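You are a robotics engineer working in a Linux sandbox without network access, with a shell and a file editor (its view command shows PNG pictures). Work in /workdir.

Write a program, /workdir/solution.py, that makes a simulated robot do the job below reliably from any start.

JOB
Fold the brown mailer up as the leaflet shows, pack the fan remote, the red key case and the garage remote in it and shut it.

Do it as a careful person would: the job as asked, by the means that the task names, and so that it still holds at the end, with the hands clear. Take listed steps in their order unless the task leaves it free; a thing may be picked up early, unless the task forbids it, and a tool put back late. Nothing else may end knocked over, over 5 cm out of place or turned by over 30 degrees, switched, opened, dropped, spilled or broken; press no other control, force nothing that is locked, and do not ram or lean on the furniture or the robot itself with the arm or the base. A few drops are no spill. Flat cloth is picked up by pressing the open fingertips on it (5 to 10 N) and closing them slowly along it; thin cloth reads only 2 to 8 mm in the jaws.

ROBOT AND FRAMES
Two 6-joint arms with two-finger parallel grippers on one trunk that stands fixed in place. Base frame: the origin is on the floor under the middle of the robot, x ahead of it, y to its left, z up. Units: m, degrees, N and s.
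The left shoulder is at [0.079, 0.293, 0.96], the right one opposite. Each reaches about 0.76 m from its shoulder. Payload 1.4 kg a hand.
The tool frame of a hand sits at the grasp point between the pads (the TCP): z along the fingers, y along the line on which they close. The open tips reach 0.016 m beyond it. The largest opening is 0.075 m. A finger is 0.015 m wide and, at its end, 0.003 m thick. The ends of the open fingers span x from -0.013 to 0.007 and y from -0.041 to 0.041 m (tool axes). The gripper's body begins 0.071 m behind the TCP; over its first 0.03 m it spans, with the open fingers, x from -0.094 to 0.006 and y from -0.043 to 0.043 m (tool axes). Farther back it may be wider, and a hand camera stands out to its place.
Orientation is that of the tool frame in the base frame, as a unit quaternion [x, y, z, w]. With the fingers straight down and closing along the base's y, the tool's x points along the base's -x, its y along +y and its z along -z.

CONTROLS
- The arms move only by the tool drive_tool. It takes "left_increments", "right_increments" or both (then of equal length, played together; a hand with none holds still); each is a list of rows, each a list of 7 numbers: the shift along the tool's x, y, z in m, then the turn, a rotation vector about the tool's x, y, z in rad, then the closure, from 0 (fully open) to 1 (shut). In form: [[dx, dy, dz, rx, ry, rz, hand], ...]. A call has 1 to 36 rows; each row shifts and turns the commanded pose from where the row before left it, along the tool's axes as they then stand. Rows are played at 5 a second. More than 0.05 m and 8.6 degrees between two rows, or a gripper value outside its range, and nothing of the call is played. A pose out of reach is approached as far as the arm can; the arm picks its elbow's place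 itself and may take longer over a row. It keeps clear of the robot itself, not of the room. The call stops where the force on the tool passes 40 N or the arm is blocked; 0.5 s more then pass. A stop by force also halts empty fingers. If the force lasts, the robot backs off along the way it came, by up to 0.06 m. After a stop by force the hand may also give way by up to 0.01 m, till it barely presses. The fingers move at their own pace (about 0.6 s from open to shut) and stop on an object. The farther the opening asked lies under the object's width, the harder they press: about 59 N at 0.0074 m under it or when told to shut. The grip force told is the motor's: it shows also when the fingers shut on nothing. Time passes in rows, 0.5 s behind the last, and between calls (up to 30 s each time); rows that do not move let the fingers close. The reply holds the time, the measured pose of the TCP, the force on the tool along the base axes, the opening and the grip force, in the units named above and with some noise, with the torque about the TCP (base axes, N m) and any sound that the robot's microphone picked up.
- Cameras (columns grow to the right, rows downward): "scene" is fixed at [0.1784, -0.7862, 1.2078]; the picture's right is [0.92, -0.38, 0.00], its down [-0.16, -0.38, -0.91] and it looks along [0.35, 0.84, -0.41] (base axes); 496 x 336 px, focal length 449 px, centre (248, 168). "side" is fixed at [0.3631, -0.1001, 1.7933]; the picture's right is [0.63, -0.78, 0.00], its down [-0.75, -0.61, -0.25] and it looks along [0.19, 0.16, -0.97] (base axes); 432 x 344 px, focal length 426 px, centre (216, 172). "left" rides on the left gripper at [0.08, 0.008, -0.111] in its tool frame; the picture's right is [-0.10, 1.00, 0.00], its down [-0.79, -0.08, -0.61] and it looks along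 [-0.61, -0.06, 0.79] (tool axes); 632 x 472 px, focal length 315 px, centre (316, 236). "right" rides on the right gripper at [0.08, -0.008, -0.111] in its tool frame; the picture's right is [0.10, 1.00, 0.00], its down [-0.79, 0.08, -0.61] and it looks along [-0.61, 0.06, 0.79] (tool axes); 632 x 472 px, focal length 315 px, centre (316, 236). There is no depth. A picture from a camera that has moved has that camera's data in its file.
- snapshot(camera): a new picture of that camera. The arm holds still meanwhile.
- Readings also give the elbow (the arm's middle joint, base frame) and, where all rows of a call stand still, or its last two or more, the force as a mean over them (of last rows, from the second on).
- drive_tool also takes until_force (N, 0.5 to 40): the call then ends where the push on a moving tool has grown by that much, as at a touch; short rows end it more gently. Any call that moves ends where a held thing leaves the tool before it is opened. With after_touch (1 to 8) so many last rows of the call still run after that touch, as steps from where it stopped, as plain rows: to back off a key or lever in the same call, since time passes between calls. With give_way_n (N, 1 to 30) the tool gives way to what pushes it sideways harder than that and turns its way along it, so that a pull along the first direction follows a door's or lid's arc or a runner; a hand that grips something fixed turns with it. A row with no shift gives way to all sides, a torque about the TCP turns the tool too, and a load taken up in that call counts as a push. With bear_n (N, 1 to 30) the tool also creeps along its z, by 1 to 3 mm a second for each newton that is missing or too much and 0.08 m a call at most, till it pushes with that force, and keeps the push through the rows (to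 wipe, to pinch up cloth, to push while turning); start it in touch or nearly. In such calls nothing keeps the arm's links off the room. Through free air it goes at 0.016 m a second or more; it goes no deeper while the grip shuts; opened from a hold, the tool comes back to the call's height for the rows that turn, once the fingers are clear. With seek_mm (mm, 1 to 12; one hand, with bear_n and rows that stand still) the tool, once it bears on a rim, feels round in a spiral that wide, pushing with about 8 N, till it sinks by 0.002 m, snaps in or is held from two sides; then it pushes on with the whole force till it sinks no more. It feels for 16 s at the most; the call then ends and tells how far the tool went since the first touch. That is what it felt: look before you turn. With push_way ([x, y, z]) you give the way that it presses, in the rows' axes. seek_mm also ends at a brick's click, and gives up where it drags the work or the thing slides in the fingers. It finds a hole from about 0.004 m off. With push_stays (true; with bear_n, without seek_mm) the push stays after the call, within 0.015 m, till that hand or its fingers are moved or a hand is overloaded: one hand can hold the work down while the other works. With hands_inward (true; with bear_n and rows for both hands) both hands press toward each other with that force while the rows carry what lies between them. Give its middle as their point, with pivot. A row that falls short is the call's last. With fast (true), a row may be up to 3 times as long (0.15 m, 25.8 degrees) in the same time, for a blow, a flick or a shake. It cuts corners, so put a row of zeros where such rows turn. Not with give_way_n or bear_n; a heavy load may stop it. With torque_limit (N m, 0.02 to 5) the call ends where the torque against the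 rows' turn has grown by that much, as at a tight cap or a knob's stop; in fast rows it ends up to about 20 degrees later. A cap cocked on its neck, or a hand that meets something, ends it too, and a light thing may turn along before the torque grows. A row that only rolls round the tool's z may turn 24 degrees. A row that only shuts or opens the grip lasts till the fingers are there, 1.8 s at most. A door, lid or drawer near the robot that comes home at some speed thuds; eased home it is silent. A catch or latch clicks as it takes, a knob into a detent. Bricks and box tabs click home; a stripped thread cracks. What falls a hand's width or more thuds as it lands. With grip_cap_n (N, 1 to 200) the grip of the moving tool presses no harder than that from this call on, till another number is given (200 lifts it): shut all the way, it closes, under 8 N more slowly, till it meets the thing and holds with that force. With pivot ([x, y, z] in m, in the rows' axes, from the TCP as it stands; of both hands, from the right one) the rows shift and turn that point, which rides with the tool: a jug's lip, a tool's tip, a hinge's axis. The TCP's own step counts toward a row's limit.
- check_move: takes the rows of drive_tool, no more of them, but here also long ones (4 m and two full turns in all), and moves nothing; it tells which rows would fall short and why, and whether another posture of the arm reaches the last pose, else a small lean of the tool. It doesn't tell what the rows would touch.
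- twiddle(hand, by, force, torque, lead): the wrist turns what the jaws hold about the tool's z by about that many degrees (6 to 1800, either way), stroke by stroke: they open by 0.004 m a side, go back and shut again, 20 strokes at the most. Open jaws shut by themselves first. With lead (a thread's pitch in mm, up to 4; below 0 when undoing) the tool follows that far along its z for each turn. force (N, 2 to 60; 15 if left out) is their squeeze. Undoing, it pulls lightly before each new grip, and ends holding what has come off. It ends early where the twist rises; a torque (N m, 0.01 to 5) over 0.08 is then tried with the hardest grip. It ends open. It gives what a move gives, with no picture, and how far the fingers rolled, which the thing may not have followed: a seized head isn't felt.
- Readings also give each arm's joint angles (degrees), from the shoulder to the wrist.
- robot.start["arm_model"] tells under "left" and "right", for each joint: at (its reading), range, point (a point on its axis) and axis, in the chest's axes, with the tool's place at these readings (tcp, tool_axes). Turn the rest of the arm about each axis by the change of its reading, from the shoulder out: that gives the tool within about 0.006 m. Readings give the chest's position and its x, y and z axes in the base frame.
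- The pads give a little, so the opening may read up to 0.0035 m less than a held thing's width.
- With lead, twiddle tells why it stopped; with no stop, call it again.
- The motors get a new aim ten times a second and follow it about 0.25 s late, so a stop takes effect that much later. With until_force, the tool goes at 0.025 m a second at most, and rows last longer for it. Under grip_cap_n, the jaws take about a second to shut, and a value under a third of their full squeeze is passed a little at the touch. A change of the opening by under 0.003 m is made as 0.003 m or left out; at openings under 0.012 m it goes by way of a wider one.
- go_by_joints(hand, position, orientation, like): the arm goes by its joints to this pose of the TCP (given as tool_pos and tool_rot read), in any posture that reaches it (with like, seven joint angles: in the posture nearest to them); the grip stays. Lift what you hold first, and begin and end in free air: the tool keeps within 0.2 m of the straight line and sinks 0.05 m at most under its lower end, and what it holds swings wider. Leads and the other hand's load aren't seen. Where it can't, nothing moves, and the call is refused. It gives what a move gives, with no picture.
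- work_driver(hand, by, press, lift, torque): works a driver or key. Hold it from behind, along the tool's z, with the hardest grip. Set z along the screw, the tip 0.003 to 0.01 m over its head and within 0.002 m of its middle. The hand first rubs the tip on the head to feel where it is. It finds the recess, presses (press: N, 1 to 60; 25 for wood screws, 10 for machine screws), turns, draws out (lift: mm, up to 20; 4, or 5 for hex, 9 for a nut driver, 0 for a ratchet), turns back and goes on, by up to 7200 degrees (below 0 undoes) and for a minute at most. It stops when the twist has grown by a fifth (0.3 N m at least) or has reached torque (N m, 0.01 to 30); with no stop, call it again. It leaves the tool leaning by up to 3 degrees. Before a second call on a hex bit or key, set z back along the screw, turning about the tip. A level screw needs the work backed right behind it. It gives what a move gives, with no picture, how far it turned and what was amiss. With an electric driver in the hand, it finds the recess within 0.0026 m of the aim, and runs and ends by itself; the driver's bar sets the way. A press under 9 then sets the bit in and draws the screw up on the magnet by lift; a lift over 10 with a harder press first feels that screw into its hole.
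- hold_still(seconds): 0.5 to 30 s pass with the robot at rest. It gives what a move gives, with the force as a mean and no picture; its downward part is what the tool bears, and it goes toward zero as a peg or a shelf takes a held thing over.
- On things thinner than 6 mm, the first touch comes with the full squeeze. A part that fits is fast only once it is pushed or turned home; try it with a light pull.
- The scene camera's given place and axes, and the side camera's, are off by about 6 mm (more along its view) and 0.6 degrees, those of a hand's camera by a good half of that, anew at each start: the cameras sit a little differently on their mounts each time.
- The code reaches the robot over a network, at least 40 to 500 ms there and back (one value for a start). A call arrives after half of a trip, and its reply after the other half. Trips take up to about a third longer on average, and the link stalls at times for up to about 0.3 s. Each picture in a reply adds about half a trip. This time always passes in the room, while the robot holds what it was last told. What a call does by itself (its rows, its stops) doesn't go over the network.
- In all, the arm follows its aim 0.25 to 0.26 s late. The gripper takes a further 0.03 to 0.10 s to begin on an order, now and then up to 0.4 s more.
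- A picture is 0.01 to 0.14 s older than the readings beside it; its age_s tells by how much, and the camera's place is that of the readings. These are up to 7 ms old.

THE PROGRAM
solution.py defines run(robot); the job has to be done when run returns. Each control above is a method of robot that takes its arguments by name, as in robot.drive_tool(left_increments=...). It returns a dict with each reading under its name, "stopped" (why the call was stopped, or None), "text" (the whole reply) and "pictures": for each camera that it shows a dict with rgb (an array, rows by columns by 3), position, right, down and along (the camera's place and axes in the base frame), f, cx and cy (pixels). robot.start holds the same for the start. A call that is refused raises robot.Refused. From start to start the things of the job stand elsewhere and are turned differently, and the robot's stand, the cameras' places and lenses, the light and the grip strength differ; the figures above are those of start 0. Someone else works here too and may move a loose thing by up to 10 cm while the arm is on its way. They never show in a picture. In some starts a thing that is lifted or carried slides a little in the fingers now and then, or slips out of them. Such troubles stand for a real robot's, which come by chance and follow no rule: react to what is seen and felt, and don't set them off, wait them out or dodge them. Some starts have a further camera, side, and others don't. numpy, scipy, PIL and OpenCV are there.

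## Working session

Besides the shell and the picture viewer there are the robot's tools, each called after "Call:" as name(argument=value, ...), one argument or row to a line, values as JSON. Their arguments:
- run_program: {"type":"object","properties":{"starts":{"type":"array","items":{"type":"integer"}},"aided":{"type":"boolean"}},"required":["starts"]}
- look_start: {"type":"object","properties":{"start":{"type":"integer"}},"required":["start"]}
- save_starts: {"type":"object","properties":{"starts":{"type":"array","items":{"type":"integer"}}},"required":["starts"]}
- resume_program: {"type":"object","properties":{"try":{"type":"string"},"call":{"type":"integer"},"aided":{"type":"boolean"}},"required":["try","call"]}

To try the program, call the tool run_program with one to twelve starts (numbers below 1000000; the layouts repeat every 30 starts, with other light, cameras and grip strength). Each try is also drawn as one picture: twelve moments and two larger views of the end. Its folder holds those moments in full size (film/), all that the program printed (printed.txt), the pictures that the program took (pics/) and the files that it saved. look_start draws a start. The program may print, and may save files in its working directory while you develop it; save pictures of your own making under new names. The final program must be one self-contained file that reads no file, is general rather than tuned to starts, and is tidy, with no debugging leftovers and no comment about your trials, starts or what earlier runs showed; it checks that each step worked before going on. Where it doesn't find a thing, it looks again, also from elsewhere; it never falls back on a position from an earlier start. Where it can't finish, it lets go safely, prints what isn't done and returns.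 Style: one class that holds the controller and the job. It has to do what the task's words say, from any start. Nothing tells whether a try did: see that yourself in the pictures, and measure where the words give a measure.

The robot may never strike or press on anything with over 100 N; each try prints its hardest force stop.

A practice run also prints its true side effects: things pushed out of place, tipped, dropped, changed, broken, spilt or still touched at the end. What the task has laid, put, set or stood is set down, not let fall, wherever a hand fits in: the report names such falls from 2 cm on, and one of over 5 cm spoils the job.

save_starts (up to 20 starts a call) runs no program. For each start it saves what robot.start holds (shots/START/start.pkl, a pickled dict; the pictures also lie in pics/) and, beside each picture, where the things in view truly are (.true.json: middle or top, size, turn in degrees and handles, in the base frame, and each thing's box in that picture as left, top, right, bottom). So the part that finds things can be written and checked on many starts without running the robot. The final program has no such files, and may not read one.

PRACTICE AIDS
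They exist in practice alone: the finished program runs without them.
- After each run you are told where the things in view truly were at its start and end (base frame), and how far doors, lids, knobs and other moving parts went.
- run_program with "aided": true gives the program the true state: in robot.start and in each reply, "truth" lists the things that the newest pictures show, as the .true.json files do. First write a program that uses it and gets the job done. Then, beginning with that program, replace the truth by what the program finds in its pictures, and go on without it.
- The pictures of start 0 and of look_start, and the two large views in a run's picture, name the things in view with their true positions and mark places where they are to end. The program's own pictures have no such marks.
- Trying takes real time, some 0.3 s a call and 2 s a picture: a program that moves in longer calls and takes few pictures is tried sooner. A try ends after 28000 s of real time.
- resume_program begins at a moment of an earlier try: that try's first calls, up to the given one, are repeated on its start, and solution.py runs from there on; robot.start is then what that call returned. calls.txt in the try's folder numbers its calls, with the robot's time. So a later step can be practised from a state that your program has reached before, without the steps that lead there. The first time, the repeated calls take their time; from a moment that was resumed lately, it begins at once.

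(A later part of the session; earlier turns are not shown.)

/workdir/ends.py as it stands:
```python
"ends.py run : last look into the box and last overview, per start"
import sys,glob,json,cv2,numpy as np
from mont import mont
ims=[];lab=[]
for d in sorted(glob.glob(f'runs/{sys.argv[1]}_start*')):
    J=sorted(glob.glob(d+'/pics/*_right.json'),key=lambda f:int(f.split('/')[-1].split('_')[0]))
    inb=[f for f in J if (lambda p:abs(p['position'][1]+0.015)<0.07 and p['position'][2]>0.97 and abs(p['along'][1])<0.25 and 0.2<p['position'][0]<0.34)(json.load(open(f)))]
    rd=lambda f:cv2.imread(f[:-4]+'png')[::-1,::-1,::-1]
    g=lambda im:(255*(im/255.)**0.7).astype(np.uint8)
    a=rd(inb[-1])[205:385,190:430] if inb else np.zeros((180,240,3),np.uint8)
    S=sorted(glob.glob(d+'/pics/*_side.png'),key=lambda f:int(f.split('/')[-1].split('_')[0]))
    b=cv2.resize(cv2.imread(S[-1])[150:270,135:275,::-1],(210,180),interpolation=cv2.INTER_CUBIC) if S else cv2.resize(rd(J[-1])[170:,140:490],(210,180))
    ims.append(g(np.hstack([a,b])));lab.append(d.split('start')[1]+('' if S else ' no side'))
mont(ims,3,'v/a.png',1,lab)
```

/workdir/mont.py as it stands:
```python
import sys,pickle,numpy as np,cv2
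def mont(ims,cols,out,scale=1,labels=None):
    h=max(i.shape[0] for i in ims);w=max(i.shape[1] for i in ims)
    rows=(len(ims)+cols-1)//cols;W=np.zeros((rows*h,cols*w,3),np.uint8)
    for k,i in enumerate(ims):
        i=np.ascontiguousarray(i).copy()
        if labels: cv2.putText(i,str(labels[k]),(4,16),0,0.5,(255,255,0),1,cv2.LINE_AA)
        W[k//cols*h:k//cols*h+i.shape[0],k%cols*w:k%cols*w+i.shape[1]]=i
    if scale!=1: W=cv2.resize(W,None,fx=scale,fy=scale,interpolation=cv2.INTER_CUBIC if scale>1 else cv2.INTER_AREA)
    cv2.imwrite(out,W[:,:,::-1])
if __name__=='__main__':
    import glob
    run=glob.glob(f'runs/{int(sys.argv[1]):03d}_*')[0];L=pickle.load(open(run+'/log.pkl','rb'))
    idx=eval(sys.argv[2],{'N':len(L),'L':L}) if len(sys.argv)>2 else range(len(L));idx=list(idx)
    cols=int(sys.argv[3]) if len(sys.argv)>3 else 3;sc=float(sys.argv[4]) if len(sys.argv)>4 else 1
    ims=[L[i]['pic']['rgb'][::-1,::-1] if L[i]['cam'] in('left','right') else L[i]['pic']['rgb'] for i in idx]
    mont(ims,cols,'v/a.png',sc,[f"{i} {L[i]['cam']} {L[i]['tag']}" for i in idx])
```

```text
truly, at the end (base frame, m): brown mailer middle [0.416, -0.009, 0.741], turned -88.0 degrees; brown mailer right wall top middle [0.419, -0.1, 0.805], turned to 89.8 degrees (shut 90.0, open 0.0); brown mailer left wall top middle [0.413, 0.081, 0.805], turned to 89.3 degrees (shut 90.0, open 0.0); brown mailer left front ear middle [0.38, 0.08, 0.772], turned to 89.5 degrees (shut 90.0, open 0.0); brown mailer right outer wall middle [0.419, -0.103, 0.773], turned to 89.6 degrees (shut 90.0, open 0.0); brown mailer left outer wall middle [0.413, 0.084, 0.773], turned to 89.6 degrees (shut 90.0, open 0.0); brown mailer right lid wing middle [0.419, -0.092, 0.779], turned to 89.1 degrees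 (shut 90.0, open 0.0); brown mailer right inner wall middle [0.419, -0.096, 0.774], turned to 89.6 degrees (shut 90.0, open 0.0); brown mailer left lid wing middle [0.414, 0.073, 0.779], turned to 89.1 degrees (shut 90.0, open 0.0); brown mailer left inner wall middle [0.413, 0.077, 0.774], turned to 90.1 degrees (shut 90.0, open 0.0); brown mailer lid middle [0.416, -0.009, 0.802], turned to 91.1 degrees (shut 90.0, open 0.0); brown mailer front wall middle [0.357, -0.011, 0.773], turned to 89.2 degrees (shut 90.0, open 0.0); brown mailer tuck flap middle [0.36, -0.011, 0.772], turned to 88.5 degrees (shut 90.0, open 0.0); brown mailer back wall middle [0.474, -0.007, 0.773], turned to 91.2 degrees (shut 90.0, open 0.0); pod dome middle [0.56, -0.53, 0.756], turned -90.0 degrees
truly, parts that move: brown mailer right front ear turns from 90 (shut) to 0 (open) degrees: -0 at the start, -0 to 160.2 on the way, 89.5 at the end; brown mailer front wall turns from 90 (shut) to 0 (open) degrees: 0 at the start, 0 to 104.4 on the way, 89.2 at the end; brown mailer right outer wall turns from 90 (shut) to 0 (open) degrees: -0 at the start, -0.2 to 96 on the way, 89.6 at the end; brown mailer right wall top turns from 90 (shut) to 0 (open) degrees: 0 at the start, -0.7 to 94.1 on the way, 89.8 at the end; brown mailer right inner wall turns from 90 (shut) to 0 (open) degrees: 0 at the start, 0 to 136.7 on the way, 89.6 at the end; brown mailer right back ear turns from 90 (shut) to 0 (open) degrees: 0 at the start, -3.8 to 155.4 on the way, 89.5 at the end; brown mailer left front ear turns from 90 (shut) to 0 (open) degrees: -0 at the start, -0 to 169.3 on the way, 89.5 at the end; brown mailer back wall turns from 90 (shut) to 0 (open) degrees: -0 at the start, -0 to 112.1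 on the way, 91.2 at the end
roll_side: the front and back walls do not stand upright
The mailer is folded, packed and shut, after 26 steps.

start 147: the program ran to its end; ended at 1282 s after 812 calls; force stops 0; side effects: none; picture: runs/121_start147/film.png
truly, at the start (base frame, m): brown mailer middle [0.402, 0.173, 0.741], turned -119.0 degrees; fan remote middle [0.585, 0.322, 0.748], turned 4.0 degrees; brown mailer inside top [0.406, 0.171, 0.743], turned -119.0 degrees; red key case middle [0.379, -0.214, 0.748], turned 9.0 degrees; garage remote middle [0.311, 0.407, 0.748], turned 123.0 degrees; brown mailer right inner wall middle [0.308, 0.003, 0.741], turned to 0.0 degrees (shut 90.0, open 0.0); brown mailer right wall top middle [0.325, 0.033, 0.741], turned to 0.0 degrees (shut 90.0, open 0.0); brown mailer right outer wall middle [0.342, 0.063, 0.741], turned to -0.0 degrees (shut 90.0, open 0.0); brown mailer right front ear middle [0.268, 0.114, 0.741], turned to -0.0 degrees (shut 90.0, open 0.0); brown mailer right back ear middle [0.424, 0.028, 0.741], turned to 0.0 degrees (shut 90.0, open 0.0); brown mailer front wall middle [0.323, 0.216, 0.741], turned to 0.0 degrees (shut 90.0, open 0.0); brown mailer left front ear middle [0.38, 0.318, 0.741], turned to -0.0 degrees (shut 90.0, open 0.0); brown mailer right lid wing middle [0.509, -0.006, 0.741], turned to 0.0 degrees (shut 90.0, open 0.0); brown mailer left outer wall middle [0.462, 0.282, 0.741], turned to -0.0 degrees (shut 90.0, open 0.0); brown mailer back wall middle [0.481, 0.129, 0.741], turned to -0.0 degrees (shut 90.0, open 0.0); brown mailer left wall top middle [0.479, 0.313, 0.741], turned to 0.0 degrees (shut 90.0, open 0.0)
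truly, at the end (base frame, m): brown mailer middle [0.392, -0.017, 0.741], turned -86.0 degrees; brown mailer right wall top middle [0.398, -0.107, 0.804], turned to 90.6 degrees (shut 90.0, open 0.0); brown mailer right outer wall middle [0.398, -0.11, 0.773], turned to 89.6 degrees (shut 90.0, open 0.0); brown mailer right lid wing middle [0.398, -0.098, 0.779], turned to 90.5 degrees (shut 90.0, open 0.0); brown mailer left wall top middle [0.387, 0.073, 0.805], turned to 89.5 degrees (shut 90.0, open 0.0); brown mailer right inner wall middle [0.398, -0.103, 0.773], turned to 88.7 degrees (shut 90.0, open 0.0); brown mailer left outer wall middle [0.387, 0.077, 0.773], turned to 89.6 degrees (shut 90.0, open 0.0); brown mailer left lid wing middle [0.388, 0.065, 0.779], turned to 89.7 degrees (shut 90.0, open 0.0); brown mailer left inner wall middle [0.387, 0.069, 0.774], turned to 89.9 degrees (shut 90.0, open 0.0); brown mailer lid middle [0.393, -0.017, 0.802], turned to 91.1 degrees (shut 90.0, open 0.0); brown mailer front wall middle [0.333, -0.021, 0.773], turned to 89.2 degrees (shut 90.0, open 0.0); brown mailer tuck flap middle [0.336, -0.02, 0.772], turned to 88.5 degrees (shut 90.0, open 0.0); pod dome middle [0.46, -0.43, 0.756], turned -90.0 degrees; brown mailer back wall middle [0.451, -0.013, 0.773], turned to 91.2 degrees (shut 90.0, open 0.0); pod dome middle [0.532, -0.43, 0.756], turned -90.0 degrees; pod dome middle [0.46, -0.502, 0.756], turned -90.0 degrees
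truly, parts that move: brown mailer right inner wall turns from 90 (shut) to 0 (open) degrees: 0 at the start, 0 to 136.4 on the way, 88.7 at the end; brown mailer right wall top turns from 90 (shut) to 0 (open) degrees: 0 at the start, -1.7 to 94.3 on the way, 90.6 at the end; brown mailer right outer wall turns from 90 (shut) to 0 (open) degrees: -0 at the start, -0.1 to 96.9 on the way, 89.6 at the end; brown mailer right front ear turns from 90 (shut) to 0 (open) degrees: -0 at the start, -0 to 164.7 on the way, 89.5 at the end; brown mailer right back ear turns from 90 (shut) to 0 (open) degrees: 0 at the start, 0 to 153.1 on the way, 89.5 at the end; brown mailer front wall turns from 90 (shut) to 0 (open) degrees: 0 at the start, 0 to 103.5 on the way, 89.2 at the end; brown mailer left front ear turns from 90 (shut) to 0 (open) degrees: -0 at the start, -0 to 172 on the way, 89.5 at the end; brown mailer right lid wing turns from 90 (shut) to 0 (open) degrees: 0 at the start, 0 to 154.4 on the way, 90.5 at the end
roll_side: the front and back walls do not stand upright
The mailer is folded, packed and shut, after 29 steps.

start 148: the program ran to its end; ended at 1510 s after 789 calls; force stops 0; side effects: none; picture: runs/121_start148/film.png
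truly, at the start (base frame, m): brown mailer middle [0.35, 0.031, 0.741], turned -62.0 degrees; fan remote middle [0.505, 0.317, 0.748], turned 8.0 degrees; brown mailer inside top [0.353, 0.033, 0.743], turned -62.0 degrees; red key case middle [0.316, -0.241, 0.748], turned 162.0 degrees; garage remote middle [0.369, 0.29, 0.748], turned -138.0 degrees; brown mailer left inner wall middle [0.258, 0.202, 0.741], turned to 0.0 degrees (shut 90.0, open 0.0); brown mailer left wall top middle [0.274, 0.172, 0.741], turned to 0.0 degrees (shut 90.0, open 0.0); brown mailer left back ear middle [0.373, 0.176, 0.741], turned to 0.0 degrees (shut 90.0, open 0.0); brown mailer left outer wall middle [0.291, 0.141, 0.741], turned to -0.0 degrees (shut 90.0, open 0.0); brown mailer front wall middle [0.27, -0.011, 0.741], turned to 0.0 degrees (shut 90.0, open 0.0); brown mailer left lid wing middle [0.459, 0.209, 0.741], turned to 0.0 degrees (shut 90.0, open 0.0); brown mailer right front ear middle [0.326, -0.113, 0.741], turned to -0.0 degrees (shut 90.0, open 0.0); brown mailer left front ear middle [0.216, 0.092, 0.741], turned to -0.0 degrees (shut 90.0, open 0.0); brown mailer right outer wall middle [0.409, -0.079, 0.741], turned to -0.0 degrees (shut 90.0, open 0.0); brown mailer right wall top middle [0.425, -0.11, 0.741], turned to 0.0 degrees (shut 90.0, open 0.0); brown mailer back wall middle [0.43, 0.074, 0.741], turned to -0.0 degrees (shut 90.0, open 0.0)
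truly, at the end (base frame, m): brown mailer middle [0.395, -0.019, 0.741], turned -89.0 degrees; brown mailer right wall top middle [0.397, -0.109, 0.805], turned to 89.8 degrees (shut 90.0, open 0.0); brown mailer right outer wall middle [0.397, -0.112, 0.773], turned to 89.6 degrees (shut 90.0, open 0.0); brown mailer right lid wing middle [0.398, -0.101, 0.779], turned to 89.1 degrees (shut 90.0, open 0.0); brown mailer left wall top middle [0.393, 0.072, 0.805], turned to 89.9 degrees (shut 90.0, open 0.0); brown mailer right inner wall middle [0.397, -0.105, 0.774], turned to 89.6 degrees (shut 90.0, open 0.0); brown mailer left front ear middle [0.36, 0.071, 0.772], turned to 89.5 degrees (shut 90.0, open 0.0); brown mailer left outer wall middle [0.393, 0.075, 0.773], turned to 89.6 degrees (shut 90.0, open 0.0); brown mailer left lid wing middle [0.394, 0.063, 0.779], turned to 90.0 degrees (shut 90.0, open 0.0); brown mailer left inner wall middle [0.393, 0.068, 0.774], turned to 89.4 degrees (shut 90.0, open 0.0); brown mailer lid middle [0.396, -0.019, 0.802], turned to 91.1 degrees (shut 90.0, open 0.0); brown mailer front wall middle [0.336, -0.02, 0.773], turned to 89.2 degrees (shut 90.0, open 0.0); brown mailer tuck flap middle [0.339, -0.02, 0.772], turned to 88.5 degrees (shut 90.0, open 0.0); brown mailer back wall middle [0.454, -0.017, 0.773], turned to 91.2 degrees (shut 90.0, open 0.0); pod dome middle [0.41, -0.48, 0.756], turned -90.0 degrees; pod dome middle [0.482, -0.48, 0.756], turned -90.0 degrees
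truly, parts that move: brown mailer left inner wall turns from 90 (shut) to 0 (open) degrees: 0 at the start, 0 to 136.9 on the way, 89.4 at the end; brown mailer left wall top turns from 90 (shut) to 0 (open) degrees: 0 at the start, -1 to 94.1 on the way, 89.9 at the end; brown mailer left back ear turns from 90 (shut) to 0 (open) degrees: 0 at the start, 0 to 155.2 on the way, 89.7 at the end; brown mailer left outer wall turns from 90 (shut) to 0 (open) degrees: -0 at the start, -0.1 to 96.8 on the way, 89.6 at the end; brown mailer front wall turns from 90 (shut) to 0 (open) degrees: 0 at the start, 0 to 104.3 on the way, 89.2 at the end; brown mailer left lid wing turns from 90 (shut) to 0 (open) degrees: 0 at the start, -1.8 to 153.1 on the way, 90 at the end; brown mailer right front ear turns from 90 (shut) to 0 (open) degrees: -0 at the start, -0 to 159.6 on the way, 89.5 at the end; brown mailer left front ear turns from 90 (shut) to 0 (open) degrees: -0 at the start, -0 to 172 on the way, 89.5 at the end
put_aside: the fingers missed the red key case
The mailer is folded, packed and shut, after 28 steps.

start 149: the program ran to its end; ended at 1656 s after 785 calls; force stops 0; side effects: none; picture: runs/121_start149/film.png
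truly, at the start (base frame, m): brown mailer middle [0.484, 0.112, 0.741], turned -131.0 degrees; fan remote middle [0.677, 0.207, 0.748], turned 141.0 degrees; brown mailer inside top [0.487, 0.109, 0.743], turned -131.0 degrees; red key case middle [0.399, -0.327, 0.748], turned -169.0 degrees; garage remote middle [0.449, 0.332, 0.748], turned -107.0 degrees; brown mailer front wall middle [0.416, 0.172, 0.741], turned to 0.0 degrees (shut 90.0, open 0.0); brown mailer left front ear middle [0.494, 0.258, 0.741], turned to -0.0 degrees (shut 90.0, open 0.0); brown mailer right front ear middle [0.34, 0.084, 0.741], turned to -0.0 degrees (shut 90.0, open 0.0); brown mailer right inner wall middle [0.356, -0.034, 0.741], turned to 0.0 degrees (shut 90.0, open 0.0); brown mailer right wall top middle [0.378, -0.008, 0.741], turned to 0.0 degrees (shut 90.0, open 0.0); brown mailer right outer wall middle [0.401, 0.018, 0.741], turned to -0.0 degrees (shut 90.0, open 0.0); brown mailer left outer wall middle [0.566, 0.206, 0.741], turned to -0.0 degrees (shut 90.0, open 0.0); brown mailer left wall top middle [0.589, 0.232, 0.741], turned to 0.0 degrees (shut 90.0, open 0.0); brown mailer right back ear middle [0.474, -0.034, 0.741], turned to 0.0 degrees (shut 90.0, open 0.0); brown mailer left inner wall middle [0.612, 0.258, 0.741], turned to 0.0 degrees (shut 90.0, open 0.0); brown mailer back wall middle [0.552, 0.052, 0.741], turned to -0.0 degrees (shut 90.0, open 0.0)
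truly, at the end (base frame, m): brown mailer middle [0.399, -0.017, 0.741], turned -91.0 degrees; brown mailer right wall top middle [0.397, -0.107, 0.805], turned to 90.4 degrees (shut 90.0, open 0.0); brown mailer right outer wall middle [0.397, -0.11, 0.773], turned to 89.6 degrees (shut 90.0, open 0.0); brown mailer right lid wing middle [0.398, -0.098, 0.779], turned to 90.5 degrees (shut 90.0, open 0.0); brown mailer right inner wall middle [0.397, -0.103, 0.773], turned to 88.9 degrees (shut 90.0, open 0.0); brown mailer left wall top middle [0.401, 0.074, 0.804], turned to 90.6 degrees (shut 90.0, open 0.0); brown mailer left front ear middle [0.367, 0.074, 0.772], turned to 89.6 degrees (shut 90.0, open 0.0); brown mailer left outer wall middle [0.401, 0.077, 0.773], turned to 89.6 degrees (shut 90.0, open 0.0); brown mailer left lid wing middle [0.401, 0.065, 0.779], turned to 90.5 degrees (shut 90.0, open 0.0); brown mailer left inner wall middle [0.401, 0.07, 0.773], turned to 88.7 degrees (shut 90.0, open 0.0); brown mailer lid middle [0.399, -0.017, 0.802], turned to 91.1 degrees (shut 90.0, open 0.0); brown mailer front wall middle [0.339, -0.015, 0.773], turned to 89.2 degrees (shut 90.0, open 0.0); brown mailer tuck flap middle [0.342, -0.015, 0.772], turned to 88.5 degrees (shut 90.0, open 0.0); brown mailer back wall middle [0.457, -0.018, 0.773], turned to 91.2 degrees (shut 90.0, open 0.0); pod dome middle [0.51, -0.48, 0.756], turned -90.0 degrees; pod dome middle [0.582, -0.48, 0.756], turned -90.0 degrees
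truly, parts that move: brown mailer front wall turns from 90 (shut) to 0 (open) degrees: 0 at the start, 0 to 102.3 on the way, 89.2 at the end; brown mailer left front ear turns from 90 (shut) to 0 (open) degrees: -0 at the start, -0 to 172 on the way, 89.6 at the end; brown mailer right front ear turns from 90 (shut) to 0 (open) degrees: -0 at the start, -0 to 161.6 on the way, 89.5 at the end; brown mailer right inner wall turns from 90 (shut) to 0 (open) degrees: 0 at the start, 0 to 135.9 on the way, 88.9 at the end; brown mailer right wall top turns from 90 (shut) to 0 (open) degrees: 0 at the start, -1 to 94.1 on the way, 90.4 at the end; brown mailer right outer wall turns from 90 (shut) to 0 (open) degrees: -0 at the start, -0.3 to 98.7 on the way, 89.6 at the end; brown mailer left outer wall turns from 90 (shut) to 0 (open) degrees: -0 at the start, -0.1 to 95.8 on the way, 89.6 at the end; brown mailer left wall top turns from 90 (shut) to 0 (open) degrees: 0 at the start, -1.4 to 94.2 on the way, 90.6 at the end
The mailer is folded, packed and shut, after 29 steps.

start 153: the program ran to its end; ended at 1262 s after 708 calls; force stops 0; side effects: none; picture: runs/121_start153/film.png
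truly, at the start (base frame, m): brown mailer middle [0.422, -0.046, 0.741], turned -88.0 degrees; fan remote middle [0.529, 0.18, 0.748], turned -78.0 degrees; brown mailer inside top [0.426, -0.046, 0.743], turned -88.0 degrees; red key case middle [0.342, -0.4, 0.748], turned 69.0 degrees; garage remote middle [0.316, 0.246, 0.748], turned 164.0 degrees; brown mailer left front ear middle [0.328, 0.067, 0.741], turned to -0.0 degrees (shut 90.0, open 0.0); brown mailer right front ear middle [0.337, -0.165, 0.741], turned to -0.0 degrees (shut 90.0, open 0.0); brown mailer front wall middle [0.332, -0.049, 0.741], turned to 0.0 degrees (shut 90.0, open 0.0); brown mailer left outer wall middle [0.417, 0.079, 0.741], turned to -0.0 degrees (shut 90.0, open 0.0); brown mailer left wall top middle [0.416, 0.114, 0.741], turned to 0.0 degrees (shut 90.0, open 0.0); brown mailer left inner wall middle [0.415, 0.148, 0.741], turned to 0.0 degrees (shut 90.0, open 0.0); brown mailer right outer wall middle [0.427, -0.171, 0.741], turned to -0.0 degrees (shut 90.0, open 0.0); brown mailer right wall top middle [0.428, -0.206, 0.741], turned to 0.0 degrees (shut 90.0, open 0.0); brown mailer right inner wall middle [0.429, -0.24, 0.741], turned to 0.0 degrees (shut 90.0, open 0.0); brown mailer left back ear middle [0.507, 0.074, 0.741], turned to 0.0 degrees (shut 90.0, open 0.0); brown mailer right back ear middle [0.515, -0.159, 0.741], turned to 0.0 degrees (shut 90.0, open 0.0)
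truly, at the end (base frame, m): brown mailer middle [0.404, -0.021, 0.741], turned -89.0 degrees; brown mailer right wall top middle [0.405, -0.111, 0.804], turned to 91.9 degrees (shut 90.0, open 0.0); brown mailer right outer wall middle [0.405, -0.114, 0.773], turned to 89.6 degrees (shut 90.0, open 0.0); brown mailer right lid wing middle [0.405, -0.103, 0.779], turned to 90.5 degrees (shut 90.0, open 0.0); brown mailer right inner wall middle [0.405, -0.107, 0.773], turned to 87.4 degrees (shut 90.0, open 0.0); brown mailer left wall top middle [0.402, 0.069, 0.805], turned to 90.3 degrees (shut 90.0, open 0.0); brown mailer left front ear middle [0.369, 0.069, 0.772], turned to 89.5 degrees (shut 90.0, open 0.0); brown mailer left outer wall middle [0.402, 0.073, 0.773], turned to 89.6 degrees (shut 90.0, open 0.0); brown mailer left lid wing middle [0.403, 0.062, 0.779], turned to 89.1 degrees (shut 90.0, open 0.0); brown mailer left inner wall middle [0.402, 0.066, 0.773], turned to 89.0 degrees (shut 90.0, open 0.0); brown mailer lid middle [0.404, -0.021, 0.802], turned to 91.1 degrees (shut 90.0, open 0.0); brown mailer front wall middle [0.344, -0.022, 0.773], turned to 89.2 degrees (shut 90.0, open 0.0); brown mailer tuck flap middle [0.347, -0.022, 0.772], turned to 88.5 degrees (shut 90.0, open 0.0); brown mailer back wall middle [0.462, -0.02, 0.773], turned to 91.2 degrees (shut 90.0, open 0.0); pod dome middle [0.46, -0.58, 0.756], turned -90.0 degrees; pod dome middle [0.532, -0.58, 0.756], turned -90.0 degrees
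truly, parts that move: brown mailer left front ear turns from 90 (shut) to 0 (open) degrees: -0 at the start, -0 to 167.1 on the way, 89.5 at the end; brown mailer right front ear turns from 90 (shut) to 0 (open) degrees: -0 at the start, -0 to 157.9 on the way, 89.5 at the end; brown mailer front wall turns from 90 (shut) to 0 (open) degrees: 0 at the start, 0 to 105.5 on the way, 89.2 at the end; brown mailer left outer wall turns from 90 (shut) to 0 (open) degrees: -0 at the start, -0.1 to 95.4 on the way, 89.6 at the end; brown mailer left wall top turns from 90 (shut) to 0 (open) degrees: 0 at the start, -1 to 94.1 on the way, 90.3 at the end; brown mailer left inner wall turns from 90 (shut) to 0 (open) degrees: 0 at the start, 0 to 135.1 on the way, 89 at the end; brown mailer right outer wall turns from 90 (shut) to 0 (open) degrees: -0 at the start, -0.2 to 94.4 on the way, 89.6 at the end; brown mailer right wall top turns from 90 (shut) to 0 (open) degrees: 0 at the start, -2.7 to 95 on the way, 91.9 at the end
The mailer is folded, packed and shut, after 25 steps.

start 162: the program ran to its end; ended at 1405 s after 846 calls; force stops 0; side effects: none; picture: runs/121_start162/film.png
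truly, at the start (base frame, m): brown mailer middle [0.441, -0.063, 0.741], turned -179.0 degrees; fan remote middle [0.345, 0.188, 0.748], turned 146.0 degrees; brown mailer inside top [0.441, -0.067, 0.743], turned -179.0 degrees; red key case middle [0.285, -0.38, 0.748], turned -51.0 degrees; garage remote middle [0.392, 0.319, 0.748], turned -47.0 degrees; brown mailer right back ear middle [0.327, -0.155, 0.741], turned to 0.0 degrees (shut 90.0, open 0.0); brown mailer right lid wing middle [0.34, -0.245, 0.741], turned to 0.0 degrees (shut 90.0, open 0.0); brown mailer right front ear middle [0.323, 0.024, 0.741], turned to -0.0 degrees (shut 90.0, open 0.0); brown mailer back wall middle [0.443, -0.153, 0.741], turned to -0.0 degrees (shut 90.0, open 0.0); brown mailer lid middle [0.446, -0.242, 0.741], turned to -0.0 degrees (shut 90.0, open 0.0); brown mailer right outer wall middle [0.316, -0.066, 0.741], turned to -0.0 degrees (shut 90.0, open 0.0); brown mailer right wall top middle [0.281, -0.067, 0.741], turned to 0.0 degrees (shut 90.0, open 0.0); brown mailer front wall middle [0.439, 0.027, 0.741], turned to 0.0 degrees (shut 90.0, open 0.0); brown mailer right inner wall middle [0.247, -0.067, 0.741], turned to 0.0 degrees (shut 90.0, open 0.0); brown mailer tuck flap middle [0.448, -0.327, 0.741], turned to -0.0 degrees (shut 90.0, open 0.0); brown mailer left lid wing middle [0.551, -0.24, 0.741], turned to 0.0 degrees (shut 90.0, open 0.0)
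truly, at the end (base frame, m): brown mailer middle [0.397, -0.016, 0.741], turned -87.0 degrees; brown mailer right wall top middle [0.402, -0.106, 0.804], turned to 90.8 degrees (shut 90.0, open 0.0); brown mailer right outer wall middle [0.402, -0.109, 0.773], turned to 89.6 degrees (shut 90.0, open 0.0); brown mailer left wall top middle [0.392, 0.074, 0.805], turned to 89.9 degrees (shut 90.0, open 0.0); brown mailer right lid wing middle [0.402, -0.097, 0.779], turned to 91.2 degrees (shut 90.0, open 0.0); brown mailer right inner wall middle [0.402, -0.102, 0.773], turned to 88.6 degrees (shut 90.0, open 0.0); brown mailer left front ear middle [0.359, 0.072, 0.772], turned to 89.6 degrees (shut 90.0, open 0.0); brown mailer left outer wall middle [0.392, 0.078, 0.773], turned to 89.6 degrees (shut 90.0, open 0.0); brown mailer left inner wall middle [0.392, 0.071, 0.774], turned to 89.4 degrees (shut 90.0, open 0.0); brown mailer left lid wing middle [0.393, 0.065, 0.779], turned to 91.6 degrees (shut 90.0, open 0.0); brown mailer lid middle [0.397, -0.016, 0.802], turned to 91.1 degrees (shut 90.0, open 0.0); brown mailer front wall middle [0.338, -0.019, 0.773], turned to 89.2 degrees (shut 90.0, open 0.0); brown mailer tuck flap middle [0.341, -0.019, 0.772], turned to 88.5 degrees (shut 90.0, open 0.0); brown mailer back wall middle [0.455, -0.012, 0.773], turned to 91.2 degrees (shut 90.0, open 0.0); pod dome middle [0.41, -0.53, 0.756], turned -90.0 degrees; pod dome middle [0.482, -0.53, 0.756], turned -90.0 degrees
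truly, parts that move: brown mailer right back ear turns from 90 (shut) to 0 (open) degrees: 0 at the start, 0 to 155.4 on the way, 89.5 at the end; brown mailer right lid wing turns from 90 (shut) to 0 (open) degrees: 0 at the start, -0.5 to 155.6 on the way, 91.2 at the end; brown mailer right front ear turns from 90 (shut) to 0 (open) degrees: -0 at the start, -0 to 163 on the way, 89.5 at the end; brown mailer back wall turns from 90 (shut) to 0 (open) degrees: -0 at the start, -0 to 112.2 on the way, 91.2 at the end; brown mailer lid turns from 90 (shut) to 0 (open) degrees: -0 at the start, -11.7 to 91.1 on the way, 91.1 at the end; brown mailer right outer wall turns from 90 (shut) to 0 (open) degrees: -0 at the start, -1 to 96.6 on the way, 89.6 at the end; brown mailer right wall top turns from 90 (shut) to 0 (open) degrees: 0 at the start, -2.5 to 94.5 on the way, 90.8 at the end; brown mailer front wall turns from 90 (shut) to 0 (open) degrees: 0 at the start, 0 to 103.5 on the way, 89.2 at the end
The mailer is folded, packed and shut, after 32 steps.

start 163: the program ran to its end; ended at 1279 s after 814 calls; force stops 1, the hardest at 40 N; side effects: none; picture: runs/121_start163/film.png
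truly, at the start (base frame, m): brown mailer middle [0.449, -0.037, 0.741], turned 131.0 degrees; fan remote middle [0.635, 0.268, 0.748], turned -66.0 degrees; brown mailer inside top [0.446, -0.04, 0.743], turned 131.0 degrees; red key case middle [0.5, -0.407, 0.748], turned -155.0 degrees; garage remote middle [0.418, 0.197, 0.748], turned 172.0 degrees; brown mailer lid middle [0.314, -0.155, 0.741], turned to -0.0 degrees (shut 90.0, open 0.0); brown mailer left lid wing middle [0.383, -0.235, 0.741], turned to 0.0 degrees (shut 90.0, open 0.0); brown mailer back wall middle [0.381, -0.097, 0.741], turned to -0.0 degrees (shut 90.0, open 0.0); brown mailer tuck flap middle [0.25, -0.211, 0.741], turned to -0.0 degrees (shut 90.0, open 0.0); brown mailer left back ear middle [0.459, -0.183, 0.741], turned to 0.0 degrees (shut 90.0, open 0.0); brown mailer right lid wing middle [0.244, -0.076, 0.741], turned to -0.0 degrees (shut 90.0, open 0.0); brown mailer right inner wall middle [0.322, 0.109, 0.741], turned to 0.0 degrees (shut 90.0, open 0.0); brown mailer right wall top middle [0.344, 0.083, 0.741], turned to 0.0 degrees (shut 90.0, open 0.0); brown mailer right back ear middle [0.306, -0.008, 0.741], turned to 0.0 degrees (shut 90.0, open 0.0); brown mailer right outer wall middle [0.367, 0.057, 0.741], turned to -0.0 degrees (shut 90.0, open 0.0); brown mailer left outer wall middle [0.532, -0.131, 0.741], turned to -0.0 degrees (shut 90.0, open 0.0)
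truly, at the end (base frame, m): brown mailer middle [0.4, -0.017, 0.741], turned -88.0 degrees; brown mailer right wall top middle [0.403, -0.107, 0.805], turned to 89.5 degrees (shut 90.0, open 0.0); brown mailer right outer wall middle [0.403, -0.11, 0.773], turned to 89.6 degrees (shut 90.0, open 0.0); brown mailer right lid wing middle [0.403, -0.099, 0.779], turned to 89.1 degrees (shut 90.0, open 0.0); brown mailer right inner wall middle [0.403, -0.103, 0.774], turned to 89.8 degrees (shut 90.0, open 0.0); brown mailer left wall top middle [0.397, 0.073, 0.805], turned to 89.7 degrees (shut 90.0, open 0.0); brown mailer left front ear middle [0.364, 0.072, 0.772], turned to 89.5 degrees (shut 90.0, open 0.0); brown mailer left outer wall middle [0.397, 0.077, 0.773], turned to 89.6 degrees (shut 90.0, open 0.0); brown mailer left lid wing middle [0.398, 0.065, 0.779], turned to 89.6 degrees (shut 90.0, open 0.0); brown mailer lid middle [0.4, -0.017, 0.802], turned to 91.1 degrees (shut 90.0, open 0.0); brown mailer front wall middle [0.34, -0.019, 0.773], turned to 89.2 degrees (shut 90.0, open 0.0); brown mailer tuck flap middle [0.343, -0.019, 0.772], turned to 88.5 degrees (shut 90.0, open 0.0); brown mailer back wall middle [0.458, -0.015, 0.773], turned to 91.2 degrees (shut 90.0, open 0.0); pod dome middle [0.51, -0.53, 0.756], turned -90.0 degrees; pod dome middle [0.582, -0.53, 0.756], turned -90.0 degrees; pod dome middle [0.51, -0.602, 0.756], turned -90.0 degrees
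truly, parts that move: brown mailer lid turns from 90 (shut) to 0 (open) degrees: -0 at the start, -8 to 91.1 on the way, 91.1 at the end; brown mailer left lid wing turns from 90 (shut) to 0 (open) degrees: 0 at the start, -0.6 to 153.2 on the way, 89.6 at the end; brown mailer back wall turns from 90 (shut) to 0 (open) degrees: -0 at the start, -0 to 112.6 on the way, 91.2 at the end; brown mailer tuck flap turns from 90 (shut) to 0 (open) degrees: -0 at the start, -3.1 to 143.9 on the way, 88.5 at the end; brown mailer left back ear turns from 90 (shut) to 0 (open) degrees: 0 at the start, 0 to 157.6 on the way, 89.5 at the end; brown mailer right lid wing turns from 90 (shut) to 0 (open) degrees: -0 at the start, -0 to 151.2 on the way, 89.1 at the end; brown mailer right inner wall turns from 90 (shut) to 0 (open) degrees: 0 at the start, 0 to 134.7 on the way, 89.8 at the end; brown mailer right wall top turns from 90 (shut) to 0 (open) degrees: 0 at the start, -2 to 94.3 on the way, 89.5 at the end
lift_back: stopped in row 4 (right hand): the force on the tool passed its limit at 40 N (the readings are from after the stop); the commanded pose is now the measured one
The mailer is folded, packed and shut, after 31 steps.

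start 172: the program ran to its end; ended at 1704 s after 967 calls; force stops 0; side effects: none; picture: runs/121_start172/film.png
truly, at the start (base frame, m): brown mailer middle [0.387, -0.089, 0.741], turned -38.0 degrees; fan remote middle [0.509, 0.263, 0.748], turned -73.0 degrees; brown mailer inside top [0.389, -0.085, 0.743], turned -38.0 degrees; red key case middle [0.531, -0.324, 0.748], turned -44.0 degrees; garage remote middle [0.368, 0.348, 0.748], turned 141.0 degrees; brown mailer front wall middle [0.331, -0.16, 0.741], turned to 0.0 degrees (shut 90.0, open 0.0); brown mailer left back ear middle [0.35, 0.053, 0.741], turned to 0.0 degrees (shut 90.0, open 0.0); brown mailer left front ear middle [0.24, -0.087, 0.741], turned to -0.0 degrees (shut 90.0, open 0.0); brown mailer left lid wing middle [0.415, 0.118, 0.741], turned to 0.0 degrees (shut 90.0, open 0.0); brown mailer left inner wall middle [0.234, 0.031, 0.741], turned to -0.0 degrees (shut 90.0, open 0.0); brown mailer left wall top middle [0.261, 0.01, 0.741], turned to -0.0 degrees (shut 90.0, open 0.0); brown mailer left outer wall middle [0.288, -0.012, 0.741], turned to -0.0 degrees (shut 90.0, open 0.0); brown mailer right front ear middle [0.424, -0.23, 0.741], turned to -0.0 degrees (shut 90.0, open 0.0); brown mailer right outer wall middle [0.485, -0.166, 0.741], turned to -0.0 degrees (shut 90.0, open 0.0); brown mailer back wall middle [0.443, -0.017, 0.741], turned to -0.0 degrees (shut 90.0, open 0.0); brown mailer lid middle [0.497, 0.053, 0.741], turned to -0.0 degrees (shut 90.0, open 0.0)
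truly, at the end (base frame, m): brown mailer middle [0.405, 0.003, 0.741], turned -87.0 degrees; brown mailer left wall top middle [0.401, 0.094, 0.805], turned to 90.4 degrees (shut 90.0, open 0.0); brown mailer right wall top middle [0.409, -0.087, 0.804], turned to 90.6 degrees (shut 90.0, open 0.0); brown mailer left front ear middle [0.368, 0.092, 0.772], turned to 89.5 degrees (shut 90.0, open 0.0); brown mailer left outer wall middle [0.401, 0.097, 0.773], turned to 89.6 degrees (shut 90.0, open 0.0); brown mailer left lid wing middle [0.402, 0.085, 0.779], turned to 90.4 degrees (shut 90.0, open 0.0); brown mailer left inner wall middle [0.402, 0.09, 0.773], turned to 89.0 degrees (shut 90.0, open 0.0); brown mailer right outer wall middle [0.41, -0.09, 0.773], turned to 89.6 degrees (shut 90.0, open 0.0); brown mailer right lid wing middle [0.41, -0.078, 0.779], turned to 90.6 degrees (shut 90.0, open 0.0); brown mailer right inner wall middle [0.409, -0.083, 0.773], turned to 88.8 degrees (shut 90.0, open 0.0); brown mailer lid middle [0.406, 0.003, 0.802], turned to 91.1 degrees (shut 90.0, open 0.0); brown mailer front wall middle [0.346, 0.001, 0.773], turned to 89.2 degrees (shut 90.0, open 0.0); brown mailer tuck flap middle [0.349, 0.001, 0.772], turned to 88.5 degrees (shut 90.0, open 0.0); brown mailer back wall middle [0.464, 0.006, 0.773], turned to 91.2 degrees (shut 90.0, open 0.0); pod dome middle [0.46, -0.48, 0.756], turned -90.0 degrees; pod dome middle [0.532, -0.48, 0.756], turned -90.0 degrees
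truly, parts that move: brown mailer front wall turns from 90 (shut) to 0 (open) degrees: 0 at the start, 0 to 106.5 on the way, 89.2 at the end; brown mailer left back ear turns from 90 (shut) to 0 (open) degrees: 0 at the start, 0 to 151.5 on the way, 89.5 at the end; brown mailer left front ear turns from 90 (shut) to 0 (open) degrees: -0 at the start, -0 to 169.1 on the way, 89.5 at the end; brown mailer left lid wing turns from 90 (shut) to 0 (open) degrees: 0 at the start, -2.1 to 153.8 on the way, 90.4 at the end; brown mailer left inner wall turns from 90 (shut) to 0 (open) degrees: -0 at the start, -0 to 135.6 on the way, 89 at the end; brown mailer left wall top turns from 90 (shut) to 0 (open) degrees: -0 at the start, -1 to 94.1 on the way, 90.4 at the end; brown mailer left outer wall turns from 90 (shut) to 0 (open) degrees: -0 at the start, -0.4 to 94.7 on the way, 89.6 at the end; brown mailer right front ear turns from 90 (shut) to 0 (open) degrees: -0 at the start, -0 to 163.9 on the way, 89.5 at the end
roll_side: the front and back walls do not stand upright
roll_side: the front and back walls do not stand upright
roll_side: the front and back walls do not stand upright
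roll_side: the front and back walls do not stand upright
The mailer is folded, packed and shut, after 33 steps.
```

```bash
cd /workdir && cmp solution.py runs/121_start144/solution.py && echo "solution.py is the run-121 file"; python ends.py 121
```

```text
solution.py is the run-121 file
```

View /workdir/v/a.png

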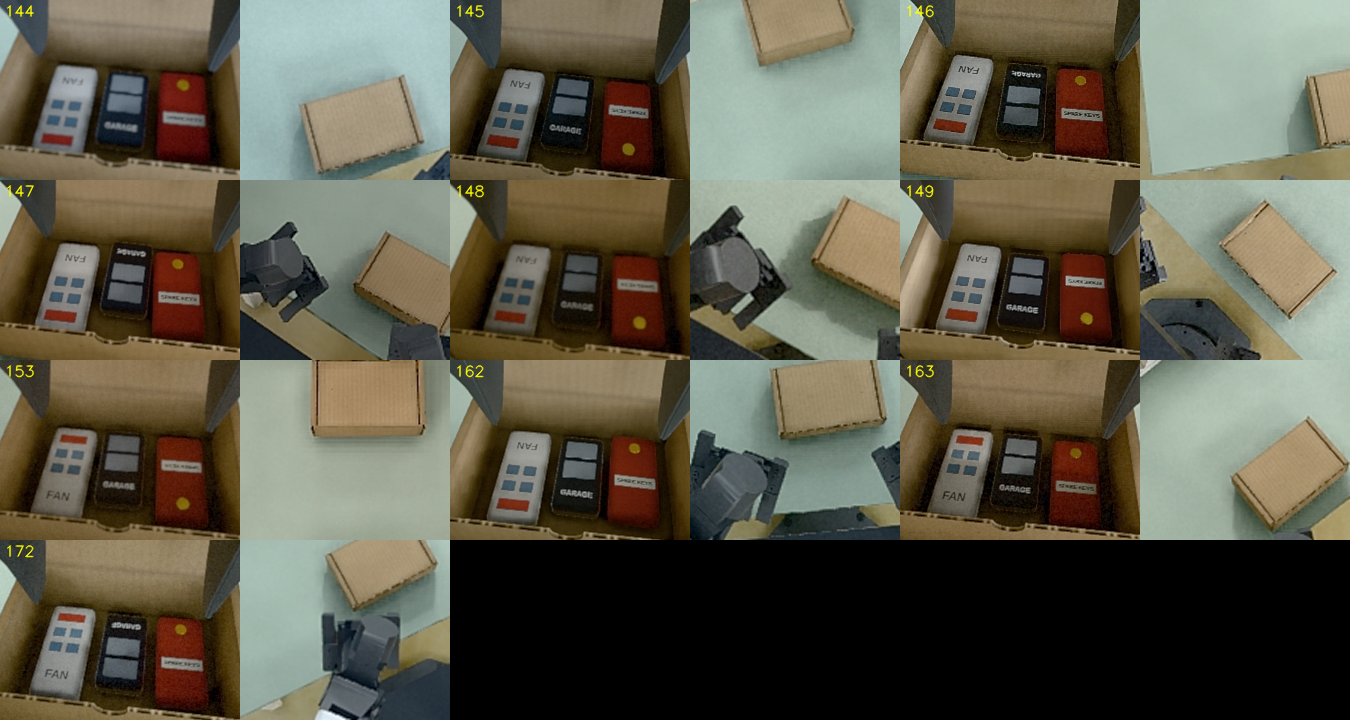

